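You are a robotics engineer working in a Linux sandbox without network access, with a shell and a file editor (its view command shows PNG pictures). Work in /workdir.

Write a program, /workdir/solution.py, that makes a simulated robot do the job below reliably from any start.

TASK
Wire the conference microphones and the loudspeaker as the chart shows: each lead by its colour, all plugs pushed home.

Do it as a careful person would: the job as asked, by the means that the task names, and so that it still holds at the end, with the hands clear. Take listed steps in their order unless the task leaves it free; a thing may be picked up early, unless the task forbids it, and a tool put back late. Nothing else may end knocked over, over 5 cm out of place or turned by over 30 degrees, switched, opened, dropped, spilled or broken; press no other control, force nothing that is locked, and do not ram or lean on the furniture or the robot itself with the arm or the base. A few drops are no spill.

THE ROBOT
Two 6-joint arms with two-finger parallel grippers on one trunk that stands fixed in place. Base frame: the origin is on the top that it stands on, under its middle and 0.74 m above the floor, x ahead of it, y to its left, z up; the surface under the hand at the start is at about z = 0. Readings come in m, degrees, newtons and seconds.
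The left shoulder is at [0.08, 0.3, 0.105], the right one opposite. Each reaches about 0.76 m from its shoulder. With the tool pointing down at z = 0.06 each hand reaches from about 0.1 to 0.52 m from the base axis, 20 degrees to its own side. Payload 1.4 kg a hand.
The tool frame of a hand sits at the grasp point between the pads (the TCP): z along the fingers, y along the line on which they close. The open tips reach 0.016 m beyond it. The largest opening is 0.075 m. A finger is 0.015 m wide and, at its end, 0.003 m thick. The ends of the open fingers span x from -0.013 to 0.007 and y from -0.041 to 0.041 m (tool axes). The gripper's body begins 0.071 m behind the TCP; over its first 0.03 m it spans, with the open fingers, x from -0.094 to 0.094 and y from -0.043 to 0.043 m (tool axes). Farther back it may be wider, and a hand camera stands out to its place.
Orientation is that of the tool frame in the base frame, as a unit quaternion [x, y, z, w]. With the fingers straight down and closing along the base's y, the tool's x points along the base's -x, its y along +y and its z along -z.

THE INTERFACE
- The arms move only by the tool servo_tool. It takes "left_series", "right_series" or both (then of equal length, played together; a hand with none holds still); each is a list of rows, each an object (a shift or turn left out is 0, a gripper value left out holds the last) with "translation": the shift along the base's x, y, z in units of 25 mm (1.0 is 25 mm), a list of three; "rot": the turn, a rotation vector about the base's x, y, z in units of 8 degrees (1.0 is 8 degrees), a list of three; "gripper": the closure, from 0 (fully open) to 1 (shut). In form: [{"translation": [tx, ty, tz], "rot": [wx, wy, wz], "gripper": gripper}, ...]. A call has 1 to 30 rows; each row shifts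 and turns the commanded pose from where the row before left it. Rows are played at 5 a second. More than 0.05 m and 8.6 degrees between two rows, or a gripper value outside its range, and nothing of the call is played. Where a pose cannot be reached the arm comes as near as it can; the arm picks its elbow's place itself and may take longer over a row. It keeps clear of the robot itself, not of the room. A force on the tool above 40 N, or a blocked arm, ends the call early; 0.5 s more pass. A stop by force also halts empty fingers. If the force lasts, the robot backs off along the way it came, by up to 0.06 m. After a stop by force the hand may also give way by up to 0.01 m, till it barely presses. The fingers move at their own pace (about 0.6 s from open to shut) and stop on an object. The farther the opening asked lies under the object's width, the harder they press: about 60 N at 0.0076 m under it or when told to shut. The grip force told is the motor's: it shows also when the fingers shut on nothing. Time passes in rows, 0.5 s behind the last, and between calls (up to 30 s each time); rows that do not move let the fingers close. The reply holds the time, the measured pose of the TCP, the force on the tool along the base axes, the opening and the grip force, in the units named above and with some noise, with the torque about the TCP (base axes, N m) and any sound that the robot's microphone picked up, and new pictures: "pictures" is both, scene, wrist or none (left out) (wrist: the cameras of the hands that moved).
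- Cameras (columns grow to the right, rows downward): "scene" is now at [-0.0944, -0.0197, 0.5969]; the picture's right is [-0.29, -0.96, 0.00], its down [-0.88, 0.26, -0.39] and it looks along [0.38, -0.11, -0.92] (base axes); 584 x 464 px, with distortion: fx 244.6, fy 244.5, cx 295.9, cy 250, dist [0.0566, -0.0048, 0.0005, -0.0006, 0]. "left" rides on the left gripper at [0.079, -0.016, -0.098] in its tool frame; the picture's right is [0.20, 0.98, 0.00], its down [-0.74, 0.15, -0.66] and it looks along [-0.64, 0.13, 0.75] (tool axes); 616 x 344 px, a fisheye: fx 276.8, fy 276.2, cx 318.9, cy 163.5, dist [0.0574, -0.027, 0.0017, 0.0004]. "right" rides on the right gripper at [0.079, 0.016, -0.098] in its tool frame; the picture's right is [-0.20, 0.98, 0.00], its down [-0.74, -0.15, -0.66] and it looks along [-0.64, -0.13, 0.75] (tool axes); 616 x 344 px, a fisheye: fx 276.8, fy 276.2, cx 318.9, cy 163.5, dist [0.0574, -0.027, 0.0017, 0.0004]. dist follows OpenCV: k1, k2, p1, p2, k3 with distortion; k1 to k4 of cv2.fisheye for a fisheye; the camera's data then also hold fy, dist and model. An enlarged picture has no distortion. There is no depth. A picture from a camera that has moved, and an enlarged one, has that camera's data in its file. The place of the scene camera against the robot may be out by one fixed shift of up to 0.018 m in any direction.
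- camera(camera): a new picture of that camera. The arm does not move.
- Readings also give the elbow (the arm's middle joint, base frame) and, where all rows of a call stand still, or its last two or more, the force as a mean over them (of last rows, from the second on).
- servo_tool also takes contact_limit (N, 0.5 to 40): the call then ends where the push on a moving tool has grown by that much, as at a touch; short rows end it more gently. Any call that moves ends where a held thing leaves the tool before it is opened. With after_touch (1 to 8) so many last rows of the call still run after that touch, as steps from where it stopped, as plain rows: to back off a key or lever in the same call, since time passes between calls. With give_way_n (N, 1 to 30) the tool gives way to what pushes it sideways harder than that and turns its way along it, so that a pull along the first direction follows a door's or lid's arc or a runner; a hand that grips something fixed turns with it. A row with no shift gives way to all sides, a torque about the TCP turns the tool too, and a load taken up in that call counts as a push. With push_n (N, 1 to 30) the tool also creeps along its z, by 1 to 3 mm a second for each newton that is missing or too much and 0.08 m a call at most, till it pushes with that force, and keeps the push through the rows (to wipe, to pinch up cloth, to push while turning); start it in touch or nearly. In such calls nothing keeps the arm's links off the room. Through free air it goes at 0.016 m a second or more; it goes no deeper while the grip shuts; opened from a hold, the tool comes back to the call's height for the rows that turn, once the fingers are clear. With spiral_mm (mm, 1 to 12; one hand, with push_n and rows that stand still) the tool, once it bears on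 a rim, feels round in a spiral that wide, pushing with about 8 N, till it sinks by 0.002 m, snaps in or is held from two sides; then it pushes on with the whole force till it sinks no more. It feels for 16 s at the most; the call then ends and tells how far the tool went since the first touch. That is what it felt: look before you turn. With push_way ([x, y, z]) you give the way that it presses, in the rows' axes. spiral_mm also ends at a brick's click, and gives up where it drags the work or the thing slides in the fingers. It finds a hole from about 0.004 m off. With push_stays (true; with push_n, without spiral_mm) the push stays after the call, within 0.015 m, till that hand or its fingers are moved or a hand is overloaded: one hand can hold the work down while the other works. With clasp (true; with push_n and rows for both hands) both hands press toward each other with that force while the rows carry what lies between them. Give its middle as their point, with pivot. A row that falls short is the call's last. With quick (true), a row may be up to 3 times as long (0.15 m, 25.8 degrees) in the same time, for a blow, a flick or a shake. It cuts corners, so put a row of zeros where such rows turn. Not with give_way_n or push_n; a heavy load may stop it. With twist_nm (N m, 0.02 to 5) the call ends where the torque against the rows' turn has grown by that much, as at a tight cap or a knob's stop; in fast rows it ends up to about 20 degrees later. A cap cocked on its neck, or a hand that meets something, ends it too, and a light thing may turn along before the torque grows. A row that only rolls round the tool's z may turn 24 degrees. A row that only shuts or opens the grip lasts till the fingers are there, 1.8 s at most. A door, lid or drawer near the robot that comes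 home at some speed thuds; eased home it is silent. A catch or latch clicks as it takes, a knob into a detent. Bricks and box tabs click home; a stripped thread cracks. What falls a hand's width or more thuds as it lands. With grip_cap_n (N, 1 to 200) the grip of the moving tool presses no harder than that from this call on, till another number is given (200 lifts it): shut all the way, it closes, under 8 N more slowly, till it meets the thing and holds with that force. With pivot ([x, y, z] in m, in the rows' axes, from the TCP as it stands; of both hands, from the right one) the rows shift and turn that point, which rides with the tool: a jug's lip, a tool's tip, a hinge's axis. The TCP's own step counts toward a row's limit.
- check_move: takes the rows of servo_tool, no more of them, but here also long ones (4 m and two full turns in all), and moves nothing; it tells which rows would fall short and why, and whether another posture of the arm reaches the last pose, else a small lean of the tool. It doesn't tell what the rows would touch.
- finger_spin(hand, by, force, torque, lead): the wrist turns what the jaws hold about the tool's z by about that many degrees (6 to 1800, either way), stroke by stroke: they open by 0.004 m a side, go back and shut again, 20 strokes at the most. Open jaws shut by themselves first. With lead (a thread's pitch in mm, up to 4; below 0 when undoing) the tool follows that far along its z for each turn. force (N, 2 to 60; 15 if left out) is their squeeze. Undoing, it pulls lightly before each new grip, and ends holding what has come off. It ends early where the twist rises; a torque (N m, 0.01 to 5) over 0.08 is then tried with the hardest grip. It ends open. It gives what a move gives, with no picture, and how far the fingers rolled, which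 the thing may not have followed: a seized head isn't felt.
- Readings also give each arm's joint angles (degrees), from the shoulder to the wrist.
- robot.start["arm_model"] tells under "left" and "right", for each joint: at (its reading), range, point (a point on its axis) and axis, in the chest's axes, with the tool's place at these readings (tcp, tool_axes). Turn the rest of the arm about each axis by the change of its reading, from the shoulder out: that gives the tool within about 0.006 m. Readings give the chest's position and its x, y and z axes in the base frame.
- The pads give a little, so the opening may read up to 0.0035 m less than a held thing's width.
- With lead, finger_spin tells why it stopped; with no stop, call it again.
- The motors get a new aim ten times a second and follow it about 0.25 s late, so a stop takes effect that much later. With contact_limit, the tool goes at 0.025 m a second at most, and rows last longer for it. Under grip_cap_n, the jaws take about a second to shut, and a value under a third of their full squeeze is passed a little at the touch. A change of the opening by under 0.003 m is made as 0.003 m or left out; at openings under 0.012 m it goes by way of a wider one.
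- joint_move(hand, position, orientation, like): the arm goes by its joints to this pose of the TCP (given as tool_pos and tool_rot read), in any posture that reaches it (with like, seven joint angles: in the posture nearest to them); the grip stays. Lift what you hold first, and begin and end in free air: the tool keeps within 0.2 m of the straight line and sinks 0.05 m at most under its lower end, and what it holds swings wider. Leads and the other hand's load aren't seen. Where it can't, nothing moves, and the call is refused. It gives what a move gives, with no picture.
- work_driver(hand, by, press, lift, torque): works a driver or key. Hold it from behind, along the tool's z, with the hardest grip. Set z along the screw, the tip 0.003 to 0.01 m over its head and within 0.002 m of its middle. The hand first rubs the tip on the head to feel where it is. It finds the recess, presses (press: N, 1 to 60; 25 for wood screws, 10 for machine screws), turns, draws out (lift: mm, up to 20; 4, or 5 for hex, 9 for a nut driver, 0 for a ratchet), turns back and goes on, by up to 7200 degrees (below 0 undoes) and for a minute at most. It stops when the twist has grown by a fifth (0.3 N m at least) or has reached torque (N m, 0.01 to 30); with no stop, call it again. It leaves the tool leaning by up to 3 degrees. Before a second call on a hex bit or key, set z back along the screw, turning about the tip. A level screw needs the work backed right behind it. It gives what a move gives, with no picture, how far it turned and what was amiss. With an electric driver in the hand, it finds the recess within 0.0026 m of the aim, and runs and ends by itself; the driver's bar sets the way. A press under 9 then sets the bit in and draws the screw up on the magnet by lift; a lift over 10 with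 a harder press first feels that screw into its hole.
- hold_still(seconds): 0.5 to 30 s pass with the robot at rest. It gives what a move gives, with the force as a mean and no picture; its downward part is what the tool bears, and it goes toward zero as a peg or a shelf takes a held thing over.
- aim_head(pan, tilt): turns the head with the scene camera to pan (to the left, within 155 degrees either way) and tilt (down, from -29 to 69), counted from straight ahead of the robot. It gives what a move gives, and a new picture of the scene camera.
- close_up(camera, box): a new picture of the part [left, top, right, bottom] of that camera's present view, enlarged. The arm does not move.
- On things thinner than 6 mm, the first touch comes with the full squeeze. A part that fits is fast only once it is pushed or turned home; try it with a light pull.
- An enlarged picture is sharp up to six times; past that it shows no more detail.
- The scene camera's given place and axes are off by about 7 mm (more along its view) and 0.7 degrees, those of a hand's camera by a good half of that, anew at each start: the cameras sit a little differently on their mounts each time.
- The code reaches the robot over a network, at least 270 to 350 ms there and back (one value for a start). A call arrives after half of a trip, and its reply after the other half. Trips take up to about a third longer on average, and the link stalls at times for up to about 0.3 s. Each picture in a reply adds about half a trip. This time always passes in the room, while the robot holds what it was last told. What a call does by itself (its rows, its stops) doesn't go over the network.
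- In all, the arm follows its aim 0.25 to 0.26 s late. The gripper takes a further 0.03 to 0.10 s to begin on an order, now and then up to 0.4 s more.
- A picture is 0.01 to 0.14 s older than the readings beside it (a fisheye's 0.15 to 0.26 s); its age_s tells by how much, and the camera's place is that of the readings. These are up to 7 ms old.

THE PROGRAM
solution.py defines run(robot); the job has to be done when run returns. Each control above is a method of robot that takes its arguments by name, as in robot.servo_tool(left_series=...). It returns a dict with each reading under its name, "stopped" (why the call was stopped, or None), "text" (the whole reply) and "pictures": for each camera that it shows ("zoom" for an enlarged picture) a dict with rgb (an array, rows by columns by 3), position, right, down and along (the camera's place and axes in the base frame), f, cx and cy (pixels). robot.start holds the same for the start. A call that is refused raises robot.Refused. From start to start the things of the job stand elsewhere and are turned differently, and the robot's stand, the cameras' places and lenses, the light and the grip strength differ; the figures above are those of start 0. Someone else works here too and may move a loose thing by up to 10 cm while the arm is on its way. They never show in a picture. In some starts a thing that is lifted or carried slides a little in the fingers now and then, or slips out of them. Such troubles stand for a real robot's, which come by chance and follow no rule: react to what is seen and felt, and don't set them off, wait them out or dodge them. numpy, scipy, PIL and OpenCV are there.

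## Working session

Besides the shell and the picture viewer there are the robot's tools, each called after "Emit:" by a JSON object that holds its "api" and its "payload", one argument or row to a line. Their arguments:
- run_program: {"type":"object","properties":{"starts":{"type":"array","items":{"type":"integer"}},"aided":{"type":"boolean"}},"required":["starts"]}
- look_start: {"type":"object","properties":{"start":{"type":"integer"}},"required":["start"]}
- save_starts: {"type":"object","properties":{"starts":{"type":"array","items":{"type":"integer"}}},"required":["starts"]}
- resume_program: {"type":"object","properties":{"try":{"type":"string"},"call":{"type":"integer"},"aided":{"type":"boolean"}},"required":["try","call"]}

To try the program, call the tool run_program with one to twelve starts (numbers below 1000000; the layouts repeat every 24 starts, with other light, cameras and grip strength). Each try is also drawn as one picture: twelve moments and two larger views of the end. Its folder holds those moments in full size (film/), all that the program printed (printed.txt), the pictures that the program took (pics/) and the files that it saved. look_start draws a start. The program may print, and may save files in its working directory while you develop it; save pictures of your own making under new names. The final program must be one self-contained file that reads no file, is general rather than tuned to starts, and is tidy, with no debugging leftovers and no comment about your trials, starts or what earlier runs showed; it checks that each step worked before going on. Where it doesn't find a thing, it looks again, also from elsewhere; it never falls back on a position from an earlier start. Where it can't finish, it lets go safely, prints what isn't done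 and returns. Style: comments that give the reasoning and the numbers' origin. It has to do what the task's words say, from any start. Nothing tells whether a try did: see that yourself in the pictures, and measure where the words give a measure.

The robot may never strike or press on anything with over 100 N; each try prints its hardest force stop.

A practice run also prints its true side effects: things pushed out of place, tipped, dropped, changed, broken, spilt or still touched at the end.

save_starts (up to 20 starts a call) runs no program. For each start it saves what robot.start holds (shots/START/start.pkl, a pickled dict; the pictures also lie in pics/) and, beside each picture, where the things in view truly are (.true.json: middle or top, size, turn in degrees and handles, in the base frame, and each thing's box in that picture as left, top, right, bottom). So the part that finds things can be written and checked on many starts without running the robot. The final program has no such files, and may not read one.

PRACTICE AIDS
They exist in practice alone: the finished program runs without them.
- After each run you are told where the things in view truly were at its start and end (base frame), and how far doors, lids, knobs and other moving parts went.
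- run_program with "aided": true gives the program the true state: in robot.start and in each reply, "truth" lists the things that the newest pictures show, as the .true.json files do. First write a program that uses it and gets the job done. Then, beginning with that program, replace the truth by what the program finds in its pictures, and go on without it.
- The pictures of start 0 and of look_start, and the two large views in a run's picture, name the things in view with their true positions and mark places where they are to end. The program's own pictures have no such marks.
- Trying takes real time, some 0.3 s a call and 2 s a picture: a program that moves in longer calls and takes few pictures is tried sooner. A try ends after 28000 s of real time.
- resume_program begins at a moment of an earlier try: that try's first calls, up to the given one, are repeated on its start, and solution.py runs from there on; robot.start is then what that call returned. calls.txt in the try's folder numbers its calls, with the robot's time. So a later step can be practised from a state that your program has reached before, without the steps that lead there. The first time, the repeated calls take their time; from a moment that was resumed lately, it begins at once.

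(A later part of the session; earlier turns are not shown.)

Emit:
{"api": "run_program", "payload": {
  "starts": [0,1,2,4,7,8,10,20]
}}

```text
start 0: the program crashed; ended at 37 s after 23 calls; force stops 0; side effects: none; picture: runs/029_start0/film.png
truly, at the start (base frame, m): white lead middle [0.245, 0.212, 0.003]; white plug middle [0.341, 0.229, 0.008], turned -102.0 degrees; white plug middle [0.327, 0.158, 0.008], turned -102.0 degrees; red lead middle [0.225, 0.022, 0.003]; red plug middle [0.322, 0.015, 0.008], turned -116.0 degrees; red plug middle [0.29, -0.05, 0.008], turned -116.0 degrees; blue lead middle [0.231, -0.159, 0.003]; blue plug middle [0.317, -0.114, 0.008], turned -85.0 degrees; blue plug middle [0.324, -0.186, 0.008], turned -85.0 degrees; yellow lead middle [0.261, -0.361, 0.003]; yellow plug middle [0.335, -0.299, 0.008], turned -72.0 degrees; yellow plug middle [0.357, -0.368, 0.008], turned -72.0 degrees; loudspeaker middle [0.501, 0.245, 0.076], turned -90.0 degrees; guest microphone middle [0.462, -0.241, 0.115], turned -88.0 degrees; clerk microphone middle [0.482, -0.395, 0.115], turned -80.0 degrees; control unit middle [0.455, 0.08, 0.021], turned -93.0 degrees
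truly, at the end (base frame, m): white lead middle [0.245, 0.212, 0.003]; white plug middle [0.341, 0.229, 0.008], turned -102.0 degrees; white plug middle [0.327, 0.158, 0.008], turned -102.0 degrees; red lead middle [0.225, 0.022, 0.003]; red plug middle [0.322, 0.015, 0.008], turned -116.0 degrees; red plug middle [0.29, -0.05, 0.008], turned -116.0 degrees; blue lead middle [0.231, -0.159, 0.003]; blue plug middle [0.317, -0.114, 0.008], turned -85.0 degrees; blue plug middle [0.324, -0.186, 0.008], turned -85.0 degrees; yellow lead middle [0.261, -0.361, 0.003]; yellow plug middle [0.335, -0.299, 0.008], turned -72.0 degrees; yellow plug middle [0.357, -0.368, 0.008], turned -72.0 degrees; guest microphone middle [0.462, -0.241, 0.115], turned -88.0 degrees; loudspeaker middle [0.501, 0.245, 0.076], turned -90.0 degrees; clerk microphone middle [0.482, -0.395, 0.115], turned -80.0 degrees; chair microphone middle [0.463, -0.1, 0.115], turned -90.0 degrees
Traceback (most recent call last):
  File "solution.py", line 1942, in run
    job.prepare()
    ~~~~~~~~~~~^^
  File "solution.py", line 1841, in prepare
    self.wiring = persist(self.lookout.read_chart)
                  ~~~~~~~^^^^^^^^^^^^^^^^^^^^^^^^^
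  File "solution.py", line 1824, in persist
    return step(*arguments)
  File "solution.py", line 1406, in read_chart
    return Chart(units).read(self.view(guess[:3, 3], TILE), guess)
           ~~~~~~~~~~~~~~~~~^^^^^^^^^^^^^^^^^^^^^^^^^^^^^^^^^^^^^^
  File "solution.py", line 961, in read
    fit = locate(view, self, guesses, (40, 40, 40, 6, 6, 6), 0.06)
  File "solution.py", line 1998, in locate
    dump(dict(name='locate',n=len(LOG),shape=getattr(shape,'colour',None) or shape.name,guesses=guesses,doubt=doubt,reach=reach,covers=covers,cam=view.pose,pose=f.pose,support=f.support,by=sys._getframe(1).f_code.co_name))
                                                                             ^^^^^^^^^^
AttributeError: 'Chart' object has no attribute 'name'

start 1: the program crashed; ended at 36 s after 23 calls; force stops 0; side effects: none; picture: runs/029_start1/film.png
truly, at the start (base frame, m): white lead middle [0.189, 0.273, 0.003]; white plug middle [0.281, 0.306, 0.008], turned -92.0 degrees; white plug middle [0.278, 0.234, 0.008], turned -92.0 degrees; red lead middle [0.219, 0.085, 0.006]; red plug middle [0.307, 0.132, 0.008], turned -84.0 degrees; red plug middle [0.309, 0.061, 0.008], turned -82.0 degrees; blue lead middle [0.237, -0.045, 0.005]; blue plug middle [0.332, -0.021, 0.008], turned -95.0 degrees; blue plug middle [0.322, -0.091, 0.008], turned -97.0 degrees; yellow lead middle [0.256, -0.285, 0.003]; yellow plug middle [0.308, -0.204, 0.008], turned -55.0 degrees; yellow plug middle [0.349, -0.263, 0.008], turned -55.0 degrees; loudspeaker middle [0.472, 0.301, 0.076], turned -88.0 degrees; clerk microphone middle [0.459, -0.357, 0.115], turned -89.0 degrees; control unit middle [0.463, 0.13, 0.021], turned -90.0 degrees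; guest microphone middle [0.463, -0.2, 0.115], turned -90.0 degrees
truly, at the end (base frame, m): white lead middle [0.189, 0.273, 0.003]; white plug middle [0.281, 0.306, 0.008], turned -92.0 degrees; white plug middle [0.278, 0.234, 0.008], turned -92.0 degrees; red lead middle [0.219, 0.085, 0.006]; red plug middle [0.307, 0.132, 0.008], turned -84.0 degrees; red plug middle [0.309, 0.061, 0.008], turned -82.0 degrees; blue lead middle [0.237, -0.045, 0.005]; blue plug middle [0.332, -0.021, 0.008], turned -95.0 degrees; blue plug middle [0.322, -0.091, 0.008], turned -97.0 degrees; yellow lead middle [0.256, -0.285, 0.003]; yellow plug middle [0.308, -0.204, 0.008], turned -55.0 degrees; yellow plug middle [0.349, -0.263, 0.008], turned -55.0 degrees; loudspeaker middle [0.472, 0.301, 0.076], turned -88.0 degrees; clerk microphone middle [0.459, -0.357, 0.115], turned -89.0 degrees; guest microphone middle [0.463, -0.2, 0.115], turned -90.0 degrees; control unit middle [0.463, 0.13, 0.021], turned -90.0 degrees
Traceback (most recent call last):
  File "solution.py", line 1942, in run
    job.prepare()
    ~~~~~~~~~~~^^
  File "solution.py", line 1841, in prepare
    self.wiring = persist(self.lookout.read_chart)
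                  ~~~~~~~^^^^^^^^^^^^^^^^^^^^^^^^^
  File "solution.py", line 1824, in persist
    return step(*arguments)
  File "solution.py", line 1406, in read_chart
    return Chart(units).read(self.view(guess[:3, 3], TILE), guess)
           ~~~~~~~~~~~~~~~~~^^^^^^^^^^^^^^^^^^^^^^^^^^^^^^^^^^^^^^
  File "solution.py", line 961, in read
    fit = locate(view, self, guesses, (40, 40, 40, 6, 6, 6), 0.06)
  File "solution.py", line 1998, in locate
    dump(dict(name='locate',n=len(LOG),shape=getattr(shape,'colour',None) or shape.name,guesses=guesses,doubt=doubt,reach=reach,covers=covers,cam=view.pose,pose=f.pose,support=f.support,by=sys._getframe(1).f_code.co_name))
                                                                             ^^^^^^^^^^
AttributeError: 'Chart' object has no attribute 'name'

start 2: the program crashed; ended at 38 s after 23 calls; force stops 0; side effects: none; picture: runs/029_start2/film.png
truly, at the start (base frame, m): white lead middle [0.197, 0.165, 0.004]; white plug middle [0.26, 0.239, 0.008], turned -62.0 degrees; white plug middle [0.295, 0.177, 0.007], turned -62.0 degrees; red lead middle [0.208, 0.093, 0.005]; red plug middle [0.303, 0.108, 0.008], turned -103.0 degrees; red plug middle [0.287, 0.038, 0.008], turned -103.0 degrees; blue lead middle [0.221, -0.103, 0.003]; blue plug middle [0.29, -0.036, 0.008], turned -68.0 degrees; blue plug middle [0.317, -0.103, 0.008], turned -68.0 degrees; yellow lead middle [0.247, -0.295, 0.003]; yellow plug middle [0.343, -0.308, 0.008], turned -120.0 degrees; yellow plug middle [0.307, -0.37, 0.008], turned -120.0 degrees; loudspeaker middle [0.459, 0.308, 0.076], turned -86.0 degrees; clerk microphone middle [0.485, -0.35, 0.115], turned -92.0 degrees; guest microphone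 middle [0.458, -0.197, 0.115], turned -84.0 degrees; control unit middle [0.46, 0.141, 0.021], turned -87.0 degrees
truly, at the end (base frame, m): white lead middle [0.197, 0.165, 0.004]; white plug middle [0.26, 0.239, 0.008], turned -62.0 degrees; white plug middle [0.295, 0.177, 0.007], turned -62.0 degrees; red lead middle [0.208, 0.093, 0.005]; red plug middle [0.303, 0.108, 0.008], turned -103.0 degrees; red plug middle [0.287, 0.038, 0.008], turned -103.0 degrees; blue lead middle [0.221, -0.103, 0.003]; blue plug middle [0.29, -0.036, 0.008], turned -68.0 degrees; blue plug middle [0.317, -0.103, 0.008], turned -68.0 degrees; yellow lead middle [0.247, -0.295, 0.003]; yellow plug middle [0.343, -0.308, 0.008], turned -120.0 degrees; yellow plug middle [0.307, -0.37, 0.008], turned -120.0 degrees; loudspeaker middle [0.459, 0.308, 0.076], turned -86.0 degrees; guest microphone middle [0.458, -0.197, 0.115], turned -84.0 degrees; clerk microphone middle [0.485, -0.35, 0.115], turned -92.0 degrees; control unit middle [0.46, 0.141, 0.021], turned -87.0 degrees
Traceback (most recent call last):
  File "solution.py", line 1942, in run
    job.prepare()
    ~~~~~~~~~~~^^
  File "solution.py", line 1841, in prepare
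    self.wiring = persist(self.lookout.read_chart)
                  ~~~~~~~^^^^^^^^^^^^^^^^^^^^^^^^^
  File "solution.py", line 1824, in persist
    return step(*arguments)
  File "solution.py", line 1406, in read_chart
    return Chart(units).read(self.view(guess[:3, 3], TILE), guess)
           ~~~~~~~~~~~~~~~~~^^^^^^^^^^^^^^^^^^^^^^^^^^^^^^^^^^^^^^
  File "solution.py", line 961, in read
    fit = locate(view, self, guesses, (40, 40, 40, 6, 6, 6), 0.06)
  File "solution.py", line 1998, in locate
    dump(dict(name='locate',n=len(LOG),shape=getattr(shape,'colour',None) or shape.name,guesses=guesses,doubt=doubt,reach=reach,covers=covers,cam=view.pose,pose=f.pose,support=f.support,by=sys._getframe(1).f_code.co_name))
                                                                             ^^^^^^^^^^
AttributeError: 'Chart' object has no attribute 'name'

start 4: the program crashed; ended at 36 s after 23 calls; force stops 0; side effects: none; picture: runs/029_start4/film.png
truly, at the start (base frame, m): white lead middle [0.216, 0.167, 0.003]; white plug middle [0.295, 0.221, 0.008], turned -77.0 degrees; white plug middle [0.315, 0.152, 0.008], turned -80.0 degrees; red lead middle [0.239, 0.018, 0.003]; red plug middle [0.328, 0.053, 0.008], turned -91.0 degrees; red plug middle [0.328, -0.018, 0.008], turned -90.0 degrees; blue lead middle [0.176, -0.095, 0.003]; blue plug middle [0.272, -0.082, 0.008], turned -104.0 degrees; blue plug middle [0.255, -0.152, 0.008], turned -104.0 degrees; yellow lead middle [0.176, -0.253, 0.003]; yellow plug middle [0.264, -0.212, 0.008], turned -87.0 degrees; yellow plug middle [0.267, -0.284, 0.008], turned -87.0 degrees; loudspeaker middle [0.46, 0.307, 0.076], turned -87.0 degrees; clerk microphone middle [0.483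, -0.347, 0.115], turned -102.0 degrees; guest microphone middle [0.46, -0.194, 0.115], turned -85.0 degrees; control unit middle [0.463, 0.13, 0.021], turned -90.0 degrees
truly, at the end (base frame, m): white lead middle [0.216, 0.167, 0.003]; white plug middle [0.295, 0.221, 0.008], turned -77.0 degrees; white plug middle [0.315, 0.152, 0.008], turned -80.0 degrees; red lead middle [0.239, 0.018, 0.003]; red plug middle [0.328, 0.053, 0.008], turned -91.0 degrees; red plug middle [0.328, -0.018, 0.008], turned -90.0 degrees; blue lead middle [0.176, -0.095, 0.003]; blue plug middle [0.272, -0.082, 0.008], turned -104.0 degrees; blue plug middle [0.255, -0.152, 0.008], turned -104.0 degrees; yellow lead middle [0.176, -0.253, 0.003]; yellow plug middle [0.264, -0.212, 0.008], turned -87.0 degrees; yellow plug middle [0.267, -0.284, 0.008], turned -87.0 degrees; loudspeaker middle [0.46, 0.307, 0.076], turned -87.0 degrees; guest microphone middle [0.46, -0.194, 0.115], turned -85.0 degrees; clerk microphone middle [0.483, -0.347, 0.115], turned -102.0 degrees; control unit middle [0.463, 0.13, 0.021], turned -90.0 degrees
Traceback (most recent call last):
  File "solution.py", line 1942, in run
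    job.prepare()
    ~~~~~~~~~~~^^
  File "solution.py", line 1841, in prepare
    self.wiring = persist(self.lookout.read_chart)
                  ~~~~~~~^^^^^^^^^^^^^^^^^^^^^^^^^
  File "solution.py", line 1824, in persist
    return step(*arguments)
  File "solution.py", line 1406, in read_chart
    return Chart(units).read(self.view(guess[:3, 3], TILE), guess)
           ~~~~~~~~~~~~~~~~~^^^^^^^^^^^^^^^^^^^^^^^^^^^^^^^^^^^^^^
  File "solution.py", line 961, in read
    fit = locate(view, self, guesses, (40, 40, 40, 6, 6, 6), 0.06)
  File "solution.py", line 1998, in locate
    dump(dict(name='locate',n=len(LOG),shape=getattr(shape,'colour',None) or shape.name,guesses=guesses,doubt=doubt,reach=reach,covers=covers,cam=view.pose,pose=f.pose,support=f.support,by=sys._getframe(1).f_code.co_name))
                                                                             ^^^^^^^^^^
AttributeError: 'Chart' object has no attribute 'name'

start 7: the program crashed; ended at 39 s after 23 calls; force stops 0; side effects: none; picture: runs/029_start7/film.png
truly, at the start (base frame, m): white lead middle [0.164, 0.186, 0.004]; white plug middle [0.248, 0.244, 0.008], turned -75.0 degrees; white plug middle [0.26, 0.161, 0.007], turned -83.0 degrees; red lead middle [0.224, 0.069, 0.005]; red plug middle [0.306, 0.125, 0.008], turned -76.0 degrees; red plug middle [0.317, 0.054, 0.008], turned -77.0 degrees; blue lead middle [0.22, -0.061, 0.004]; blue plug middle [0.317, -0.053, 0.008], turned -105.0 degrees; blue plug middle [0.296, -0.121, 0.008], turned -107.0 degrees; yellow lead middle [0.244, -0.2, 0.003]; yellow plug middle [0.34, -0.21, 0.008], turned -118.0 degrees; yellow plug middle [0.307, -0.273, 0.008], turned -118.0 degrees; loudspeaker middle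 [0.457, 0.293, 0.076], turned -88.0 degrees; clerk microphone middle [0.487, -0.349, 0.115], turned -98.0 degrees; guest microphone middle [0.456, -0.197, 0.115], turned -87.0 degrees; control unit middle [0.463, 0.13, 0.021], turned -90.0 degrees
truly, at the end (base frame, m): white lead middle [0.164, 0.186, 0.004]; white plug middle [0.248, 0.244, 0.008], turned -75.0 degrees; white plug middle [0.26, 0.161, 0.007], turned -83.0 degrees; red lead middle [0.224, 0.069, 0.005]; red plug middle [0.306, 0.125, 0.008], turned -76.0 degrees; red plug middle [0.317, 0.054, 0.008], turned -77.0 degrees; blue lead middle [0.22, -0.061, 0.004]; blue plug middle [0.317, -0.053, 0.008], turned -105.0 degrees; blue plug middle [0.296, -0.121, 0.008], turned -107.0 degrees; yellow lead middle [0.244, -0.2, 0.003]; yellow plug middle [0.34, -0.21, 0.008], turned -118.0 degrees; yellow plug middle [0.307, -0.273, 0.008], turned -118.0 degrees; loudspeaker middle [0.457, 0.293, 0.076], turned -88.0 degrees; guest microphone middle [0.456, -0.197, 0.115], turned -87.0 degrees; clerk microphone middle [0.487, -0.349, 0.115], turned -98.0 degrees; control unit middle [0.463, 0.13, 0.021], turned -90.0 degrees
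Traceback (most recent call last):
  File "solution.py", line 1942, in run
    job.prepare()
    ~~~~~~~~~~~^^
  File "solution.py", line 1841, in prepare
    self.wiring = persist(self.lookout.read_chart)
                  ~~~~~~~^^^^^^^^^^^^^^^^^^^^^^^^^
  File "solution.py", line 1824, in persist
    return step(*arguments)
  File "solution.py", line 1406, in read_chart
    return Chart(units).read(self.view(guess[:3, 3], TILE), guess)
           ~~~~~~~~~~~~~~~~~^^^^^^^^^^^^^^^^^^^^^^^^^^^^^^^^^^^^^^
  File "solution.py", line 961, in read
    fit = locate(view, self, guesses, (40, 40, 40, 6, 6, 6), 0.06)
  File "solution.py", line 1998, in locate
    dump(dict(name='locate',n=len(LOG),shape=getattr(shape,'colour',None) or shape.name,guesses=guesses,doubt=doubt,reach=reach,covers=covers,cam=view.pose,pose=f.pose,support=f.support,by=sys._getframe(1).f_code.co_name))
                                                                             ^^^^^^^^^^
AttributeError: 'Chart' object has no attribute 'name'

start 8: the program crashed; ended at 37 s after 23 calls; force stops 0; side effects: none; picture: runs/029_start8/film.png
truly, at the start (base frame, m): white lead middle [0.199, 0.259, 0.003]; white plug middle [0.295, 0.289, 0.008], turned -93.0 degrees; white plug middle [0.286, 0.22, 0.008], turned -93.0 degrees; red lead middle [0.206, 0.115, 0.003]; red plug middle [0.301, 0.138, 0.008], turned -98.0 degrees; red plug middle [0.288, 0.067, 0.008], turned -98.0 degrees; blue lead middle [0.21, -0.177, 0.003]; blue plug middle [0.266, -0.098, 0.008], turned -57.0 degrees; blue plug middle [0.305, -0.158, 0.008], turned -59.0 degrees; yellow lead middle [0.166, -0.253, 0.004]; yellow plug middle [0.262, -0.247, 0.008], turned -109.0 degrees; yellow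 plug middle [0.24, -0.316, 0.008], turned -107.0 degrees; loudspeaker middle [0.476, 0.295, 0.076], turned -83.0 degrees; clerk microphone middle [0.46, -0.35, 0.115], turned -101.0 degrees; control unit middle [0.463, 0.13, 0.021], turned -90.0 degrees; guest microphone middle [0.463, -0.2, 0.115], turned -90.0 degrees
truly, at the end (base frame, m): white lead middle [0.199, 0.259, 0.003]; white plug middle [0.295, 0.289, 0.008], turned -93.0 degrees; white plug middle [0.286, 0.22, 0.008], turned -93.0 degrees; red lead middle [0.206, 0.115, 0.003]; red plug middle [0.301, 0.138, 0.008], turned -98.0 degrees; red plug middle [0.288, 0.067, 0.008], turned -98.0 degrees; blue lead middle [0.21, -0.177, 0.003]; blue plug middle [0.266, -0.098, 0.008], turned -57.0 degrees; blue plug middle [0.305, -0.158, 0.008], turned -59.0 degrees; yellow lead middle [0.166, -0.253, 0.004]; yellow plug middle [0.262, -0.247, 0.008], turned -109.0 degrees; yellow plug middle [0.24, -0.316, 0.008], turned -107.0 degrees; loudspeaker middle [0.476, 0.295, 0.076], turned -83.0 degrees; clerk microphone middle [0.46, -0.35, 0.115], turned -101.0 degrees; guest microphone middle [0.463, -0.2, 0.115], turned -90.0 degrees; control unit middle [0.463, 0.13, 0.021], turned -90.0 degrees
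Traceback (most recent call last):
  File "solution.py", line 1942, in run
    job.prepare()
    ~~~~~~~~~~~^^
  File "solution.py", line 1841, in prepare
    self.wiring = persist(self.lookout.read_chart)
                  ~~~~~~~^^^^^^^^^^^^^^^^^^^^^^^^^
  File "solution.py", line 1824, in persist
    return step(*arguments)
  File "solution.py", line 1406, in read_chart
    return Chart(units).read(self.view(guess[:3, 3], TILE), guess)
           ~~~~~~~~~~~~~~~~~^^^^^^^^^^^^^^^^^^^^^^^^^^^^^^^^^^^^^^
  File "solution.py", line 961, in read
    fit = locate(view, self, guesses, (40, 40, 40, 6, 6, 6), 0.06)
  File "solution.py", line 1998, in locate
    dump(dict(name='locate',n=len(LOG),shape=getattr(shape,'colour',None) or shape.name,guesses=guesses,doubt=doubt,reach=reach,covers=covers,cam=view.pose,pose=f.pose,support=f.support,by=sys._getframe(1).f_code.co_name))
                                                                             ^^^^^^^^^^
AttributeError: 'Chart' object has no attribute 'name'

start 10: the program crashed; ended at 36 s after 23 calls; force stops 0; side effects: none; picture: runs/029_start10/film.png
truly, at the start (base frame, m): white lead middle [0.209, 0.329, 0.003]; white plug middle [0.305, 0.314, 0.008], turned -120.0 degrees; white plug middle [0.269, 0.252, 0.008], turned -120.0 degrees; red lead middle [0.232, 0.16, 0.003]; red plug middle [0.327, 0.177, 0.008], turned -102.0 degrees; red plug middle [0.312, 0.106, 0.008], turned -102.0 degrees; blue lead middle [0.23, -0.073, 0.003]; blue plug middle [0.286, 0.005, 0.008], turned -57.0 degrees; blue plug middle [0.325, -0.055, 0.008], turned -57.0 degrees; yellow lead middle [0.25, -0.28, 0.003]; yellow plug middle [0.341, -0.247, 0.008], turned -92.0 degrees; yellow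 plug middle [0.338, -0.319, 0.008], turned -92.0 degrees; loudspeaker middle [0.476, 0.356, 0.076], turned -88.0 degrees; guest microphone middle [0.463, -0.15, 0.115], turned -90.0 degrees; clerk microphone middle [0.472, -0.297, 0.115], turned -94.0 degrees; control unit middle [0.463, 0.18, 0.021], turned -90.0 degrees
truly, at the end (base frame, m): white lead middle [0.209, 0.329, 0.003]; white plug middle [0.305, 0.314, 0.008], turned -120.0 degrees; white plug middle [0.269, 0.252, 0.008], turned -120.0 degrees; red lead middle [0.232, 0.16, 0.003]; red plug middle [0.327, 0.177, 0.008], turned -102.0 degrees; red plug middle [0.312, 0.106, 0.008], turned -102.0 degrees; blue lead middle [0.23, -0.073, 0.003]; blue plug middle [0.286, 0.005, 0.008], turned -57.0 degrees; blue plug middle [0.325, -0.055, 0.008], turned -57.0 degrees; yellow lead middle [0.25, -0.28, 0.003]; yellow plug middle [0.341, -0.247, 0.008], turned -92.0 degrees; yellow plug middle [0.338, -0.319, 0.008], turned -92.0 degrees; clerk microphone middle [0.472, -0.297, 0.115], turned -94.0 degrees; loudspeaker middle [0.476, 0.356, 0.076], turned -88.0 degrees; guest microphone middle [0.463, -0.15, 0.115], turned -90.0 degrees; control unit middle [0.463, 0.18, 0.021], turned -90.0 degrees
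Traceback (most recent call last):
  File "solution.py", line 1942, in run
    job.prepare()
    ~~~~~~~~~~~^^
  File "solution.py", line 1841, in prepare
    self.wiring = persist(self.lookout.read_chart)
                  ~~~~~~~^^^^^^^^^^^^^^^^^^^^^^^^^
  File "solution.py", line 1824, in persist
    return step(*arguments)
  File "solution.py", line 1406, in read_chart
    return Chart(units).read(self.view(guess[:3, 3], TILE), guess)
           ~~~~~~~~~~~~~~~~~^^^^^^^^^^^^^^^^^^^^^^^^^^^^^^^^^^^^^^
  File "solution.py", line 961, in read
    fit = locate(view, self, guesses, (40, 40, 40, 6, 6, 6), 0.06)
  File "solution.py", line 1998, in locate
    dump(dict(name='locate',n=len(LOG),shape=getattr(shape,'colour',None) or shape.name,guesses=guesses,doubt=doubt,reach=reach,covers=covers,cam=view.pose,pose=f.pose,support=f.support,by=sys._getframe(1).f_code.co_name))
                                                                             ^^^^^^^^^^
AttributeError: 'Chart' object has no attribute 'name'

start 20: the program crashed; ended at 40 s after 26 calls; force stops 0; side effects: none; picture: runs/029_start20/film.png
truly, at the start (base frame, m): white lead middle [0.465, 0.451, 0.003]; white plug middle [0.546, 0.396, 0.008], turned -145.0 degrees; white plug middle [0.487, 0.356, 0.008], turned -145.0 degrees; red lead middle [0.387, 0.332, 0.003]; red plug middle [0.477, 0.298, 0.008], turned -132.0 degrees; red plug middle [0.429, 0.245, 0.008], turned -132.0 degrees; blue lead middle [0.243, 0.266, 0.003]; blue plug middle [0.31, 0.196, 0.008], turned -158.0 degrees; blue plug middle [0.243, 0.169, 0.008], turned -158.0 degrees; yellow lead middle [0.192, 0.103, 0.003]; yellow plug middle [0.281, 0.06, 0.008], turned -139.0 degrees; yellow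 plug middle [0.227, 0.013, 0.008], turned -139.0 degrees; control unit middle [0.561, 0.189, 0.021], turned -135.0 degrees; chair microphone middle [0.433, 0.062, 0.115], turned -135.0 degrees; clerk microphone middle [0.272, -0.184, 0.115], turned -134.0 degrees; loudspeaker middle [0.702, 0.276, 0.076], turned -137.0 degrees
truly, at the end (base frame, m): white lead middle [0.465, 0.451, 0.003]; white plug middle [0.546, 0.396, 0.008], turned -145.0 degrees; white plug middle [0.487, 0.356, 0.008], turned -145.0 degrees; red lead middle [0.387, 0.332, 0.003]; red plug middle [0.477, 0.298, 0.008], turned -132.0 degrees; red plug middle [0.429, 0.245, 0.008], turned -132.0 degrees; blue lead middle [0.243, 0.266, 0.003]; blue plug middle [0.31, 0.196, 0.008], turned -158.0 degrees; blue plug middle [0.243, 0.169, 0.008], turned -158.0 degrees; yellow lead middle [0.192, 0.103, 0.003]; yellow plug middle [0.281, 0.06, 0.008], turned -139.0 degrees; yellow plug middle [0.227, 0.013, 0.008], turned -139.0 degrees; clerk microphone middle [0.272, -0.184, 0.115], turned -134.0 degrees; guest microphone middle [0.327, -0.045, 0.115], turned -135.0 degrees; chair microphone middle [0.433, 0.062, 0.115], turned -135.0 degrees; control unit middle [0.561, 0.189, 0.021], turned -135.0 degrees
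Traceback (most recent call last):
  File "solution.py", line 1942, in run
    job.prepare()
    ~~~~~~~~~~~^^
  File "solution.py", line 1841, in prepare
    self.wiring = persist(self.lookout.read_chart)
                  ~~~~~~~^^^^^^^^^^^^^^^^^^^^^^^^^
  File "solution.py", line 1824, in persist
    return step(*arguments)
  File "solution.py", line 1406, in read_chart
    return Chart(units).read(self.view(guess[:3, 3], TILE), guess)
           ~~~~~~~~~~~~~~~~~^^^^^^^^^^^^^^^^^^^^^^^^^^^^^^^^^^^^^^
  File "solution.py", line 961, in read
    fit = locate(view, self, guesses, (40, 40, 40, 6, 6, 6), 0.06)
  File "solution.py", line 1998, in locate
    dump(dict(name='locate',n=len(LOG),shape=getattr(shape,'colour',None) or shape.name,guesses=guesses,doubt=doubt,reach=reach,covers=covers,cam=view.pose,pose=f.pose,support=f.support,by=sys._getframe(1).f_code.co_name))
                                                                             ^^^^^^^^^^
AttributeError: 'Chart' object has no attribute 'name'
```

```bash
cd /workdir && wc -l src/*.py exp/dbg.py && cat src/00_head.py src/10_arm.py src/20_rig.py
```

```text
   119 src/00_head.py
   128 src/10_arm.py
   135 src/20_rig.py
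   100 src/30_view.py
   294 src/40_fit.py
   139 src/50_units.py
    56 src/55_chart.py
   107 src/60_bench.py
   266 src/70_plan.py
   115 src/80_sight.py
   211 src/85_hands.py
   118 src/87_plugging.py
   137 src/90_job.py
   122 exp/dbg.py
  2047 total
"""Wire the conference set as its chart shows.

The plugs lie flat on the table and have to go into their sockets nose down, their wide side
running from front to back.  A hand that has picked a plug off the table cannot hold it so without
its wrist meeting the goosenecks.  So each plug is re-gripped in the air:

    1. the hand that will plug it in (the worker) picks it up from above;
    2. the other hand (the helper) takes it by the nose and gives it a quarter turn;
    3. the worker takes it again from behind, by its wide faces;
    4. the worker comes at the socket from the front, pushes the plug home and tests it.

The arms' readings are off by millimetres and degrees, and a socket leaves half a millimetre of
play.  The head camera therefore only says roughly where things are.  Each grip and each insertion
is steered by the hand's own camera, which sees the fingers and the goal in one picture.

Lengths are in metres, angles in radians, poses are 4 x 4 matrices in the base frame.
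"""
import itertools
from collections import Counter
from contextlib import suppress
from dataclasses import dataclass, replace

import cv2
import numpy as np
from scipy import ndimage
from scipy.optimize import least_squares
from scipy.sparse.csgraph import dijkstra
from scipy.spatial import ConvexHull
from scipy.spatial.transform import Rotation

MM = 1e-3
DEG = np.pi / 180
X, Y, Z = 0, 1, 2
UP = np.array([0.0, 0.0, 1.0])
HANDS = ("left", "right")
OTHER = {"left": "right", "right": "left"}
RANDOM = np.random.default_rng(0)


class Setback(Exception):
    """A step did not work; the caller tidies up and tries again."""


# ------------------------------------------------------------------------------------------------
# Poses.  Where it makes sense these take arrays, so that many poses are worked out at once.
# ------------------------------------------------------------------------------------------------

def turn(axis, angle):
    """A turn about the X, Y or Z axis."""
    pose = np.tile(np.eye(4), np.shape(angle) + (1, 1))
    i, j = (axis + 1) % 3, (axis + 2) % 3
    pose[..., i, i] = pose[..., j, j] = np.cos(angle)
    pose[..., j, i] = np.sin(angle)
    pose[..., i, j] = -np.sin(angle)
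    return pose


def shift(x=0.0, y=0.0, z=0.0):
    vector = np.stack(np.broadcast_arrays(x, y, z), -1)
    pose = np.tile(np.eye(4), vector.shape[:-1] + (1, 1))
    pose[..., :3, 3] = vector
    return pose


def inverse(pose):
    return np.linalg.inv(pose)


def place(pose, points):
    """Points given in the frame `pose`, in the frame that `pose` is given in."""
    points = np.asarray(points, float)
    if points.ndim == 1:
        return pose[..., :3, :3] @ points + pose[..., :3, 3]
    return points @ np.swapaxes(pose[..., :3, :3], -1, -2) + pose[..., None, :3, 3]


def from_vector(vector):
    """The pose for six numbers: a shift and a rotation vector."""
    pose = shift(*vector[:3])
    pose[:3, :3] = Rotation.from_rotvec(vector[3:]).as_matrix()
    return pose


def to_vector(pose):
    return np.r_[pose[:3, 3], Rotation.from_matrix(pose[:3, :3]).as_rotvec()]


def gap(pose, other):
    """The distance and the angle between two poses."""
    vector = to_vector(inverse(pose) @ other)
    return length(vector[:3]), length(vector[3:])


def heading(pose):
    """Which way a pose's x axis points, seen from above."""
    return np.arctan2(pose[..., Y, X], pose[..., X, X])


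def wrap(angle):
    return (angle + np.pi) % (2 * np.pi) - np.pi


def length(vectors):
    return np.linalg.norm(vectors, axis=-1)


def ramp(value, low, high):
    """0 at `low`, 1 at `high`, level beyond them."""
    return np.clip((value - low) / (high - low), 0, 1)


def choices(*values):
    """All combinations of some values, as one array for each."""
    return np.array(list(itertools.product(*values)), float).T


def grid(xs, ys, zs):
    """All points with these coordinates; a single number adds no dimension."""
    return np.squeeze(np.stack(np.meshgrid(xs, ys, zs, indexing="ij"), -1))
# ------------------------------------------------------------------------------------------------
# The arms' geometry.  Lengths and joint ranges are those of robot.start["arm_model"], restated for
# six angles: base yaw, shoulder, elbow and wrist pitch, wrist sway, roll about the fingers.
# ------------------------------------------------------------------------------------------------

ARM_BASE = {"left": np.array([0.06, 0.3, 0.105]), "right": np.array([0.06, -0.3, 0.105])}
SHOULDER, UPPER_ARM, FOREARM, WRIST_LINK = 0.02, 0.264, 0.25224, 0.074
FOREARM_BEND = 13.76 * DEG
WRIST_TO_TOOL = turn(Y, np.pi) @ shift(0.044, 0, 0.1663)
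JOINT_LOW = np.array([-148, -88, 20, -88, -88, -118]) * DEG  # the elbow is kept short of straight
JOINT_HIGH = np.array([148, 118, 175, 88, 88, 118]) * DEG


def links(hand, q):
    """The frames of the six links, each with its origin on its joint's axis, and of the tool."""
    q = np.moveaxis(q, -1, 0)
    steps = [shift(*ARM_BASE[hand]) @ turn(Z, q[0]),
             shift(x=SHOULDER) @ turn(Y, q[1]),
             shift(z=UPPER_ARM) @ turn(Y, q[2] - FOREARM_BEND),
             shift(z=FOREARM) @ turn(Y, q[3] + FOREARM_BEND - np.pi),
             shift(z=-WRIST_LINK) @ turn(X, q[4]),
             turn(Z, q[5]),
             WRIST_TO_TOOL]
    return list(itertools.accumulate(steps, np.matmul))


def tool_pose(hand, q):
    return links(hand, q)[-1]


def joints_for(hand, tool):
    """The joint angles for a tool pose, elbow up.  Out of reach, the elbow comes out straight."""
    wrist = tool @ inverse(WRIST_TO_TOOL)
    x, y, z = np.moveaxis(wrist[..., :3, 3] - ARM_BASE[hand], -1, 0)
    yaw = np.arctan2(y, x)
    axes = turn(Z, -yaw) @ wrist
    pitch = np.arctan2(axes[..., X, Z], axes[..., Z, Z])
    sway = np.arcsin(np.clip(-axes[..., Y, Z], -1, 1))
    roll = np.arctan2(axes[..., Y, X], axes[..., Y, Y])
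    out = np.hypot(x, y) - SHOULDER + WRIST_LINK * np.sin(pitch)
    up = z + WRIST_LINK * np.cos(pitch)
    cosine = (out ** 2 + up ** 2 - UPPER_ARM ** 2 - FOREARM ** 2) / (2 * UPPER_ARM * FOREARM)
    bend = np.arccos(np.clip(cosine, -1, 1))
    shoulder = np.arctan2(out, up) - np.arctan2(FOREARM * np.sin(bend),
                                                UPPER_ARM + FOREARM * np.cos(bend))
    elbow = bend + FOREARM_BEND
    return np.stack([yaw, shoulder, elbow, wrap(pitch + np.pi - shoulder - elbow), sway, roll], -1)


def joint_room(q):
    """How far the nearest joint is from the end of its range."""
    return np.minimum(q - JOINT_LOW, JOINT_HIGH - q).min(-1)


def nearest_joints(hand, tool):
    """Joint angles for a tool pose; near the end of a joint's range the tool may have to lean."""
    low, high = JOINT_LOW + 2 * DEG, JOINT_HIGH - 2 * DEG
    result = least_squares(lambda q: to_vector(inverse(tool) @ tool_pose(hand, q))
                           / np.repeat([3 * MM, 15 * DEG], 3),
                           np.clip(joints_for(hand, tool), low, high), bounds=(low, high))
    if length(result.fun) > 1:
        raise Setback(f"the {hand} arm does not reach")
    return result.x


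def jacobian(hand, q, point):
    """How a point that rides on the tool shifts (3 rows) and turns (3 rows) with each joint."""
    frames = np.array(links(hand, q)[:6])
    axes = frames[range(6), :3, [Z, Y, Y, Y, X, Z]]
    return np.hstack([np.cross(axes, point - frames[:, :3, 3]), axes]).T


# The arm's bulk as balls (x, y, z, radius in mm) by link: the hand from the robot's description,
# the rest as measured in the head camera's pictures.
ARM_BALLS = {
    0: [(0, 0, 0, 60)],
    1: [(0, 0, z, 48) for z in (60, 130, 200, 264)],
    2: [(-35, 0, 60, 48), (-30, 0, 110, 42), (-20, 0, 160, 40), (-10, 0, 210, 40)],
    3: [(0, 0, 0, 46), (35, 0, -35, 36), (38, 0, -74, 38)],
}
HAND_BALLS = np.array([(-44, 0, -166, 38), (-44, 0, -125, 36), (87, 0, -107, 32), (50, 0, -115, 16),
                       (15, 0, -120, 18)]
                      + [(x, y, -88, 22) for x in (-76, -44, -12) for y in (-25, 25)]) * MM
# A finger is a wedge; y counts outward from its pad.  Its edge on the camera's side runs along the
# tool's z, the other slants back at 45 degrees.
FINGER_BALLS = np.array([(3, 1.5, 14, 2), (-4, 1.5, 14, 2), (2, 2.5, 7, 3), (-9, 2.5, 7, 3),
                         (1, 4, -3, 4.5), (-17, 4, -3, 4.5), (0, 5, -16, 6), (-14, 5, -16, 6),
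                         (-28, 5, -16, 6), (-4, 6, -34, 10), (-38, 6, -32, 10), (-8, 9, -56, 14),
                         (-48, 9, -50, 14), (-66, 10, -66, 14)]) * MM
FINGER_CORNERS = np.array([(x, y, z) for xs, ys, z in (((-5, 5), (0, 3), 16),
                                                       ((-80, 7), (0, 24), -71))
                           for x in xs for y in ys]) * MM
NO_LOAD = np.zeros((0, 4))


def fingers(points, opening):
    """Points on one finger, as they lie on each of the two in the tool frame."""
    return [(points[:, :3] + [0, opening / 2, 0]) * [1, side, 1] for side in (1, -1)]


def hand_balls(opening, load=NO_LOAD):
    """The centres (in the tool frame) and radii of the balls for a hand and what it holds."""
    balls = np.vstack([HAND_BALLS, load] + [np.c_[finger, FINGER_BALLS[:, 3]]
                                            for finger in fingers(FINGER_BALLS, opening)])
    return balls[:, :3], balls[:, 3]


def arm_balls(hand, q, opening, load=NO_LOAD):
    """The same for a whole arm, in the base frame."""
    frames = links(hand, q)
    groups = [(frames[link], np.array(balls)[:, :3] * MM, np.array(balls)[:, 3] * MM)
              for link, balls in ARM_BALLS.items()] + [(frames[-1], *hand_balls(opening, load))]
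    return (np.concatenate([place(frame, centres) for frame, centres, _ in groups], -2),
            np.concatenate([radii for _, _, radii in groups]))


def ball_clearance(balls, others):
    """The narrowest gap between two sets of balls."""
    (a, a_radii), (b, b_radii) = balls, others
    square = ((a ** 2).sum(-1)[..., :, None] + (b ** 2).sum(-1)[..., None, :]
              - 2 * a @ np.swapaxes(b, -1, -2))
    return (np.sqrt(np.abs(square)) - a_radii[..., :, None] - b_radii[..., None, :]).min((-1, -2))


def box_distance(points, pose, half):
    """How far points lie outside a box (below 0: inside)."""
    beyond = np.abs(place(inverse(pose), points)) - half
    return length(np.maximum(beyond, 0)) + np.minimum(beyond.max(-1), 0)
# ------------------------------------------------------------------------------------------------
# Driving the arms
# ------------------------------------------------------------------------------------------------

FULL_OPENING = 0.075
ROW_SHIFT, ROW_TURN = 0.025, 8 * DEG  # the units of servo_tool's rows
# Measured on the arms: a sliding joint trails its command by this much, through friction ...
JOINT_LAG = np.array([0.45, 1.35, 1.05, 1.05, 1.25, 0.75]) * DEG
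# ... and a blocked one presses with this many N m for each radian that the command lies ahead.
JOINT_STIFFNESS = np.array([80, 80, 80, 10, 10, 10])


class Rig:
    """The robot with its latest readings, and the joint angles that each arm was last told."""

    def __init__(self, robot):
        self.robot = robot
        self.reading = robot.start
        self.cameras = dict(robot.start["pictures"])
        self.told = {hand: self.joints(hand) for hand in HANDS}
        self.snaps = 0  # how many have been heard
        self.lag = dict.fromkeys(HANDS, JOINT_LAG)
        self.load = {hand: NO_LOAD for hand in HANDS}  # balls in the tool frame
        self.mount = {hand: inverse(self.tool(hand)) @ View(self.cameras[hand]).pose
                      for hand in HANDS}  # the hand cameras' poses in their tool frames

    def call(self, control, **arguments):
        try:
            reply = getattr(self.robot, control)(**arguments)
        except self.robot.Refused as refusal:
            raise Setback(f"{control} was refused: {refusal}") from refusal
        if "left_tool_pos" in reply:
            self.reading = reply
        self.cameras.update(reply["pictures"])
        self.snaps += any(sound in str(reply.get("heard")) for sound in ("snap", "click"))
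        return reply

    def tool(self, hand):
        pose = shift(*self.reading[hand + "_tool_pos"])
        pose[:3, :3] = Rotation.from_quat(self.reading[hand + "_tool_rot"]).as_matrix()
        return pose

    def joints(self, hand):
        """Worked out from the tool's pose, which is read more finely than the angles are."""
        return joints_for(hand, self.tool(hand))

    def opening(self, hand):
        return self.reading[hand + "_opening"]

    def balls(self, hand, q=None):
        """An arm's bulk with what it holds, as it stands or at other joint angles."""
        q = self.joints(hand) if q is None else q
        return arm_balls(hand, q, self.opening(hand), self.load[hand])

    def finger_solids(self, hand, tool=None):
        tool = self.tool(hand) if tool is None else tool
        return [place(tool, finger) for finger in fingers(FINGER_CORNERS, self.opening(hand))]

    def play(self, hand, commands, opening=None, **options):
        """Send joint angles, a row for each (more where one would be too long)."""
        poses = [tool_pose(hand, self.told[hand])]
        for q in np.clip(commands, JOINT_LOW, JOINT_HIGH):
            distance, angle = gap(poses[-1], tool_pose(hand, q))
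            count = int(max(distance / 0.045, angle / (8.2 * DEG))) + 1
            poses += list(tool_pose(hand, np.linspace(self.told[hand], q, count + 1)[1:]))
            self.told[hand] = q
        rows = [{"translation": ((b - a)[:3, 3] / ROW_SHIFT).tolist(),
                 "rot": (to_vector(b @ inverse(a))[3:] / ROW_TURN).tolist()}
                for a, b in zip(poses, poses[1:])]
        if opening is not None:
            rows[0]["gripper"] = 1 - opening / FULL_OPENING
        for first in range(0, len(rows), 30):
            reply = self.call("servo_tool", **{hand + "_series": rows[first:first + 30]}, **options)
            if reply["stopped"]:
                self.told[hand] = self.joints(hand)
                raise Setback(reply["stopped"])

    def ways(self, hand, path):
        """Which way (-1, 0, 1) each joint turns in each step of a path."""
        steps = np.diff(np.vstack([self.joints(hand), path]), axis=0)
        return np.where(np.abs(steps) > 0.01 * DEG, np.sign(steps), 0)

    def follow(self, hand, path, opening=None):
        """Move through free air along a path of joint angles, a row for each.

        Each joint's command leads by its lag.  At the end the lead is taken back: the joint stays
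        where friction holds it, without creeping on.  What is then still missing corrects the lag,
        and the record of what the arm was told, which drifts as the rows add up.
        """
        ways = self.ways(hand, path)
        commands = path + ways * self.lag[hand]
        self.play(hand, [*commands, commands[-1], commands[-1], path[-1]], opening)
        missing = path[-1] - self.joints(hand)
        self.told[hand] = self.told[hand] - 0.4 * np.clip(missing, -2 * DEG, 2 * DEG)
        lag = self.lag[hand] + 0.4 * ways[-1] * np.clip(missing, -0.3 * DEG, 0.3 * DEG)
        self.lag[hand] = np.clip(lag, 0.4 * JOINT_LAG, 1.6 * JOINT_LAG)

    def glide(self, hand, goal, pace=0.012, opening=None):
        """Take the tool straight to a pose, by `pace` metres a row at most."""
        start = self.tool(hand)
        vector = to_vector(inverse(start) @ tool_pose(hand, nearest_joints(hand, goal)))
        count = int(max(length(vector[:3]) / pace, length(vector[3:]) / (5 * DEG))) + 1
        tools = np.array([start @ from_vector(vector * (k + 1) / count) for k in range(count)])
        self.follow(hand, np.clip(joints_for(hand, tools), JOINT_LOW, JOINT_HIGH), opening)

    def grip(self, hand, opening):
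        """Open or shut the fingers; gives the opening that they come to."""
        self.play(hand, [self.told[hand]] * 2, opening)
        return self.opening(hand)

    def stroke(self, hand, tools, point, forces):
        """Move through tool poses, a row for each, while a point on the tool presses with forces."""
        path = joints_for(hand, tools)
        commands = path + self.ways(hand, path) * self.lag[hand]
        commands += [force_lead(hand, q, point, force) for q, force in zip(path, forces)]
        self.play(hand, [*commands, commands[-1], commands[-1]])

    def press(self, hand, point, force):
        """Press with a point on the tool, from wherever it stands."""
        q = self.joints(hand)
        goal = q + force_lead(hand, q, point, force)
        self.play(hand, [(self.told[hand] + goal) / 2, goal, goal])


def force_lead(hand, q, point, force):
    """How far the joints' commands must lie ahead for a point (tool frame) to exert a force."""
    return force @ jacobian(hand, q, place(tool_pose(hand, q), point))[:3] / JOINT_STIFFNESS


def joint_line(hand, start, goal, pace=0.03, pace_angle=7 * DEG):
    """Even steps from one set of joint angles to another, without the first."""
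    probe = tool_pose(hand, np.linspace(start, goal, 9))
    distance = length(np.diff(probe[:, :3, 3], axis=0)).sum()
    count = int(max(distance / pace, np.abs(goal - start).max() / pace_angle)) + 1
    return np.linspace(start, goal, count + 1)[1:]
```

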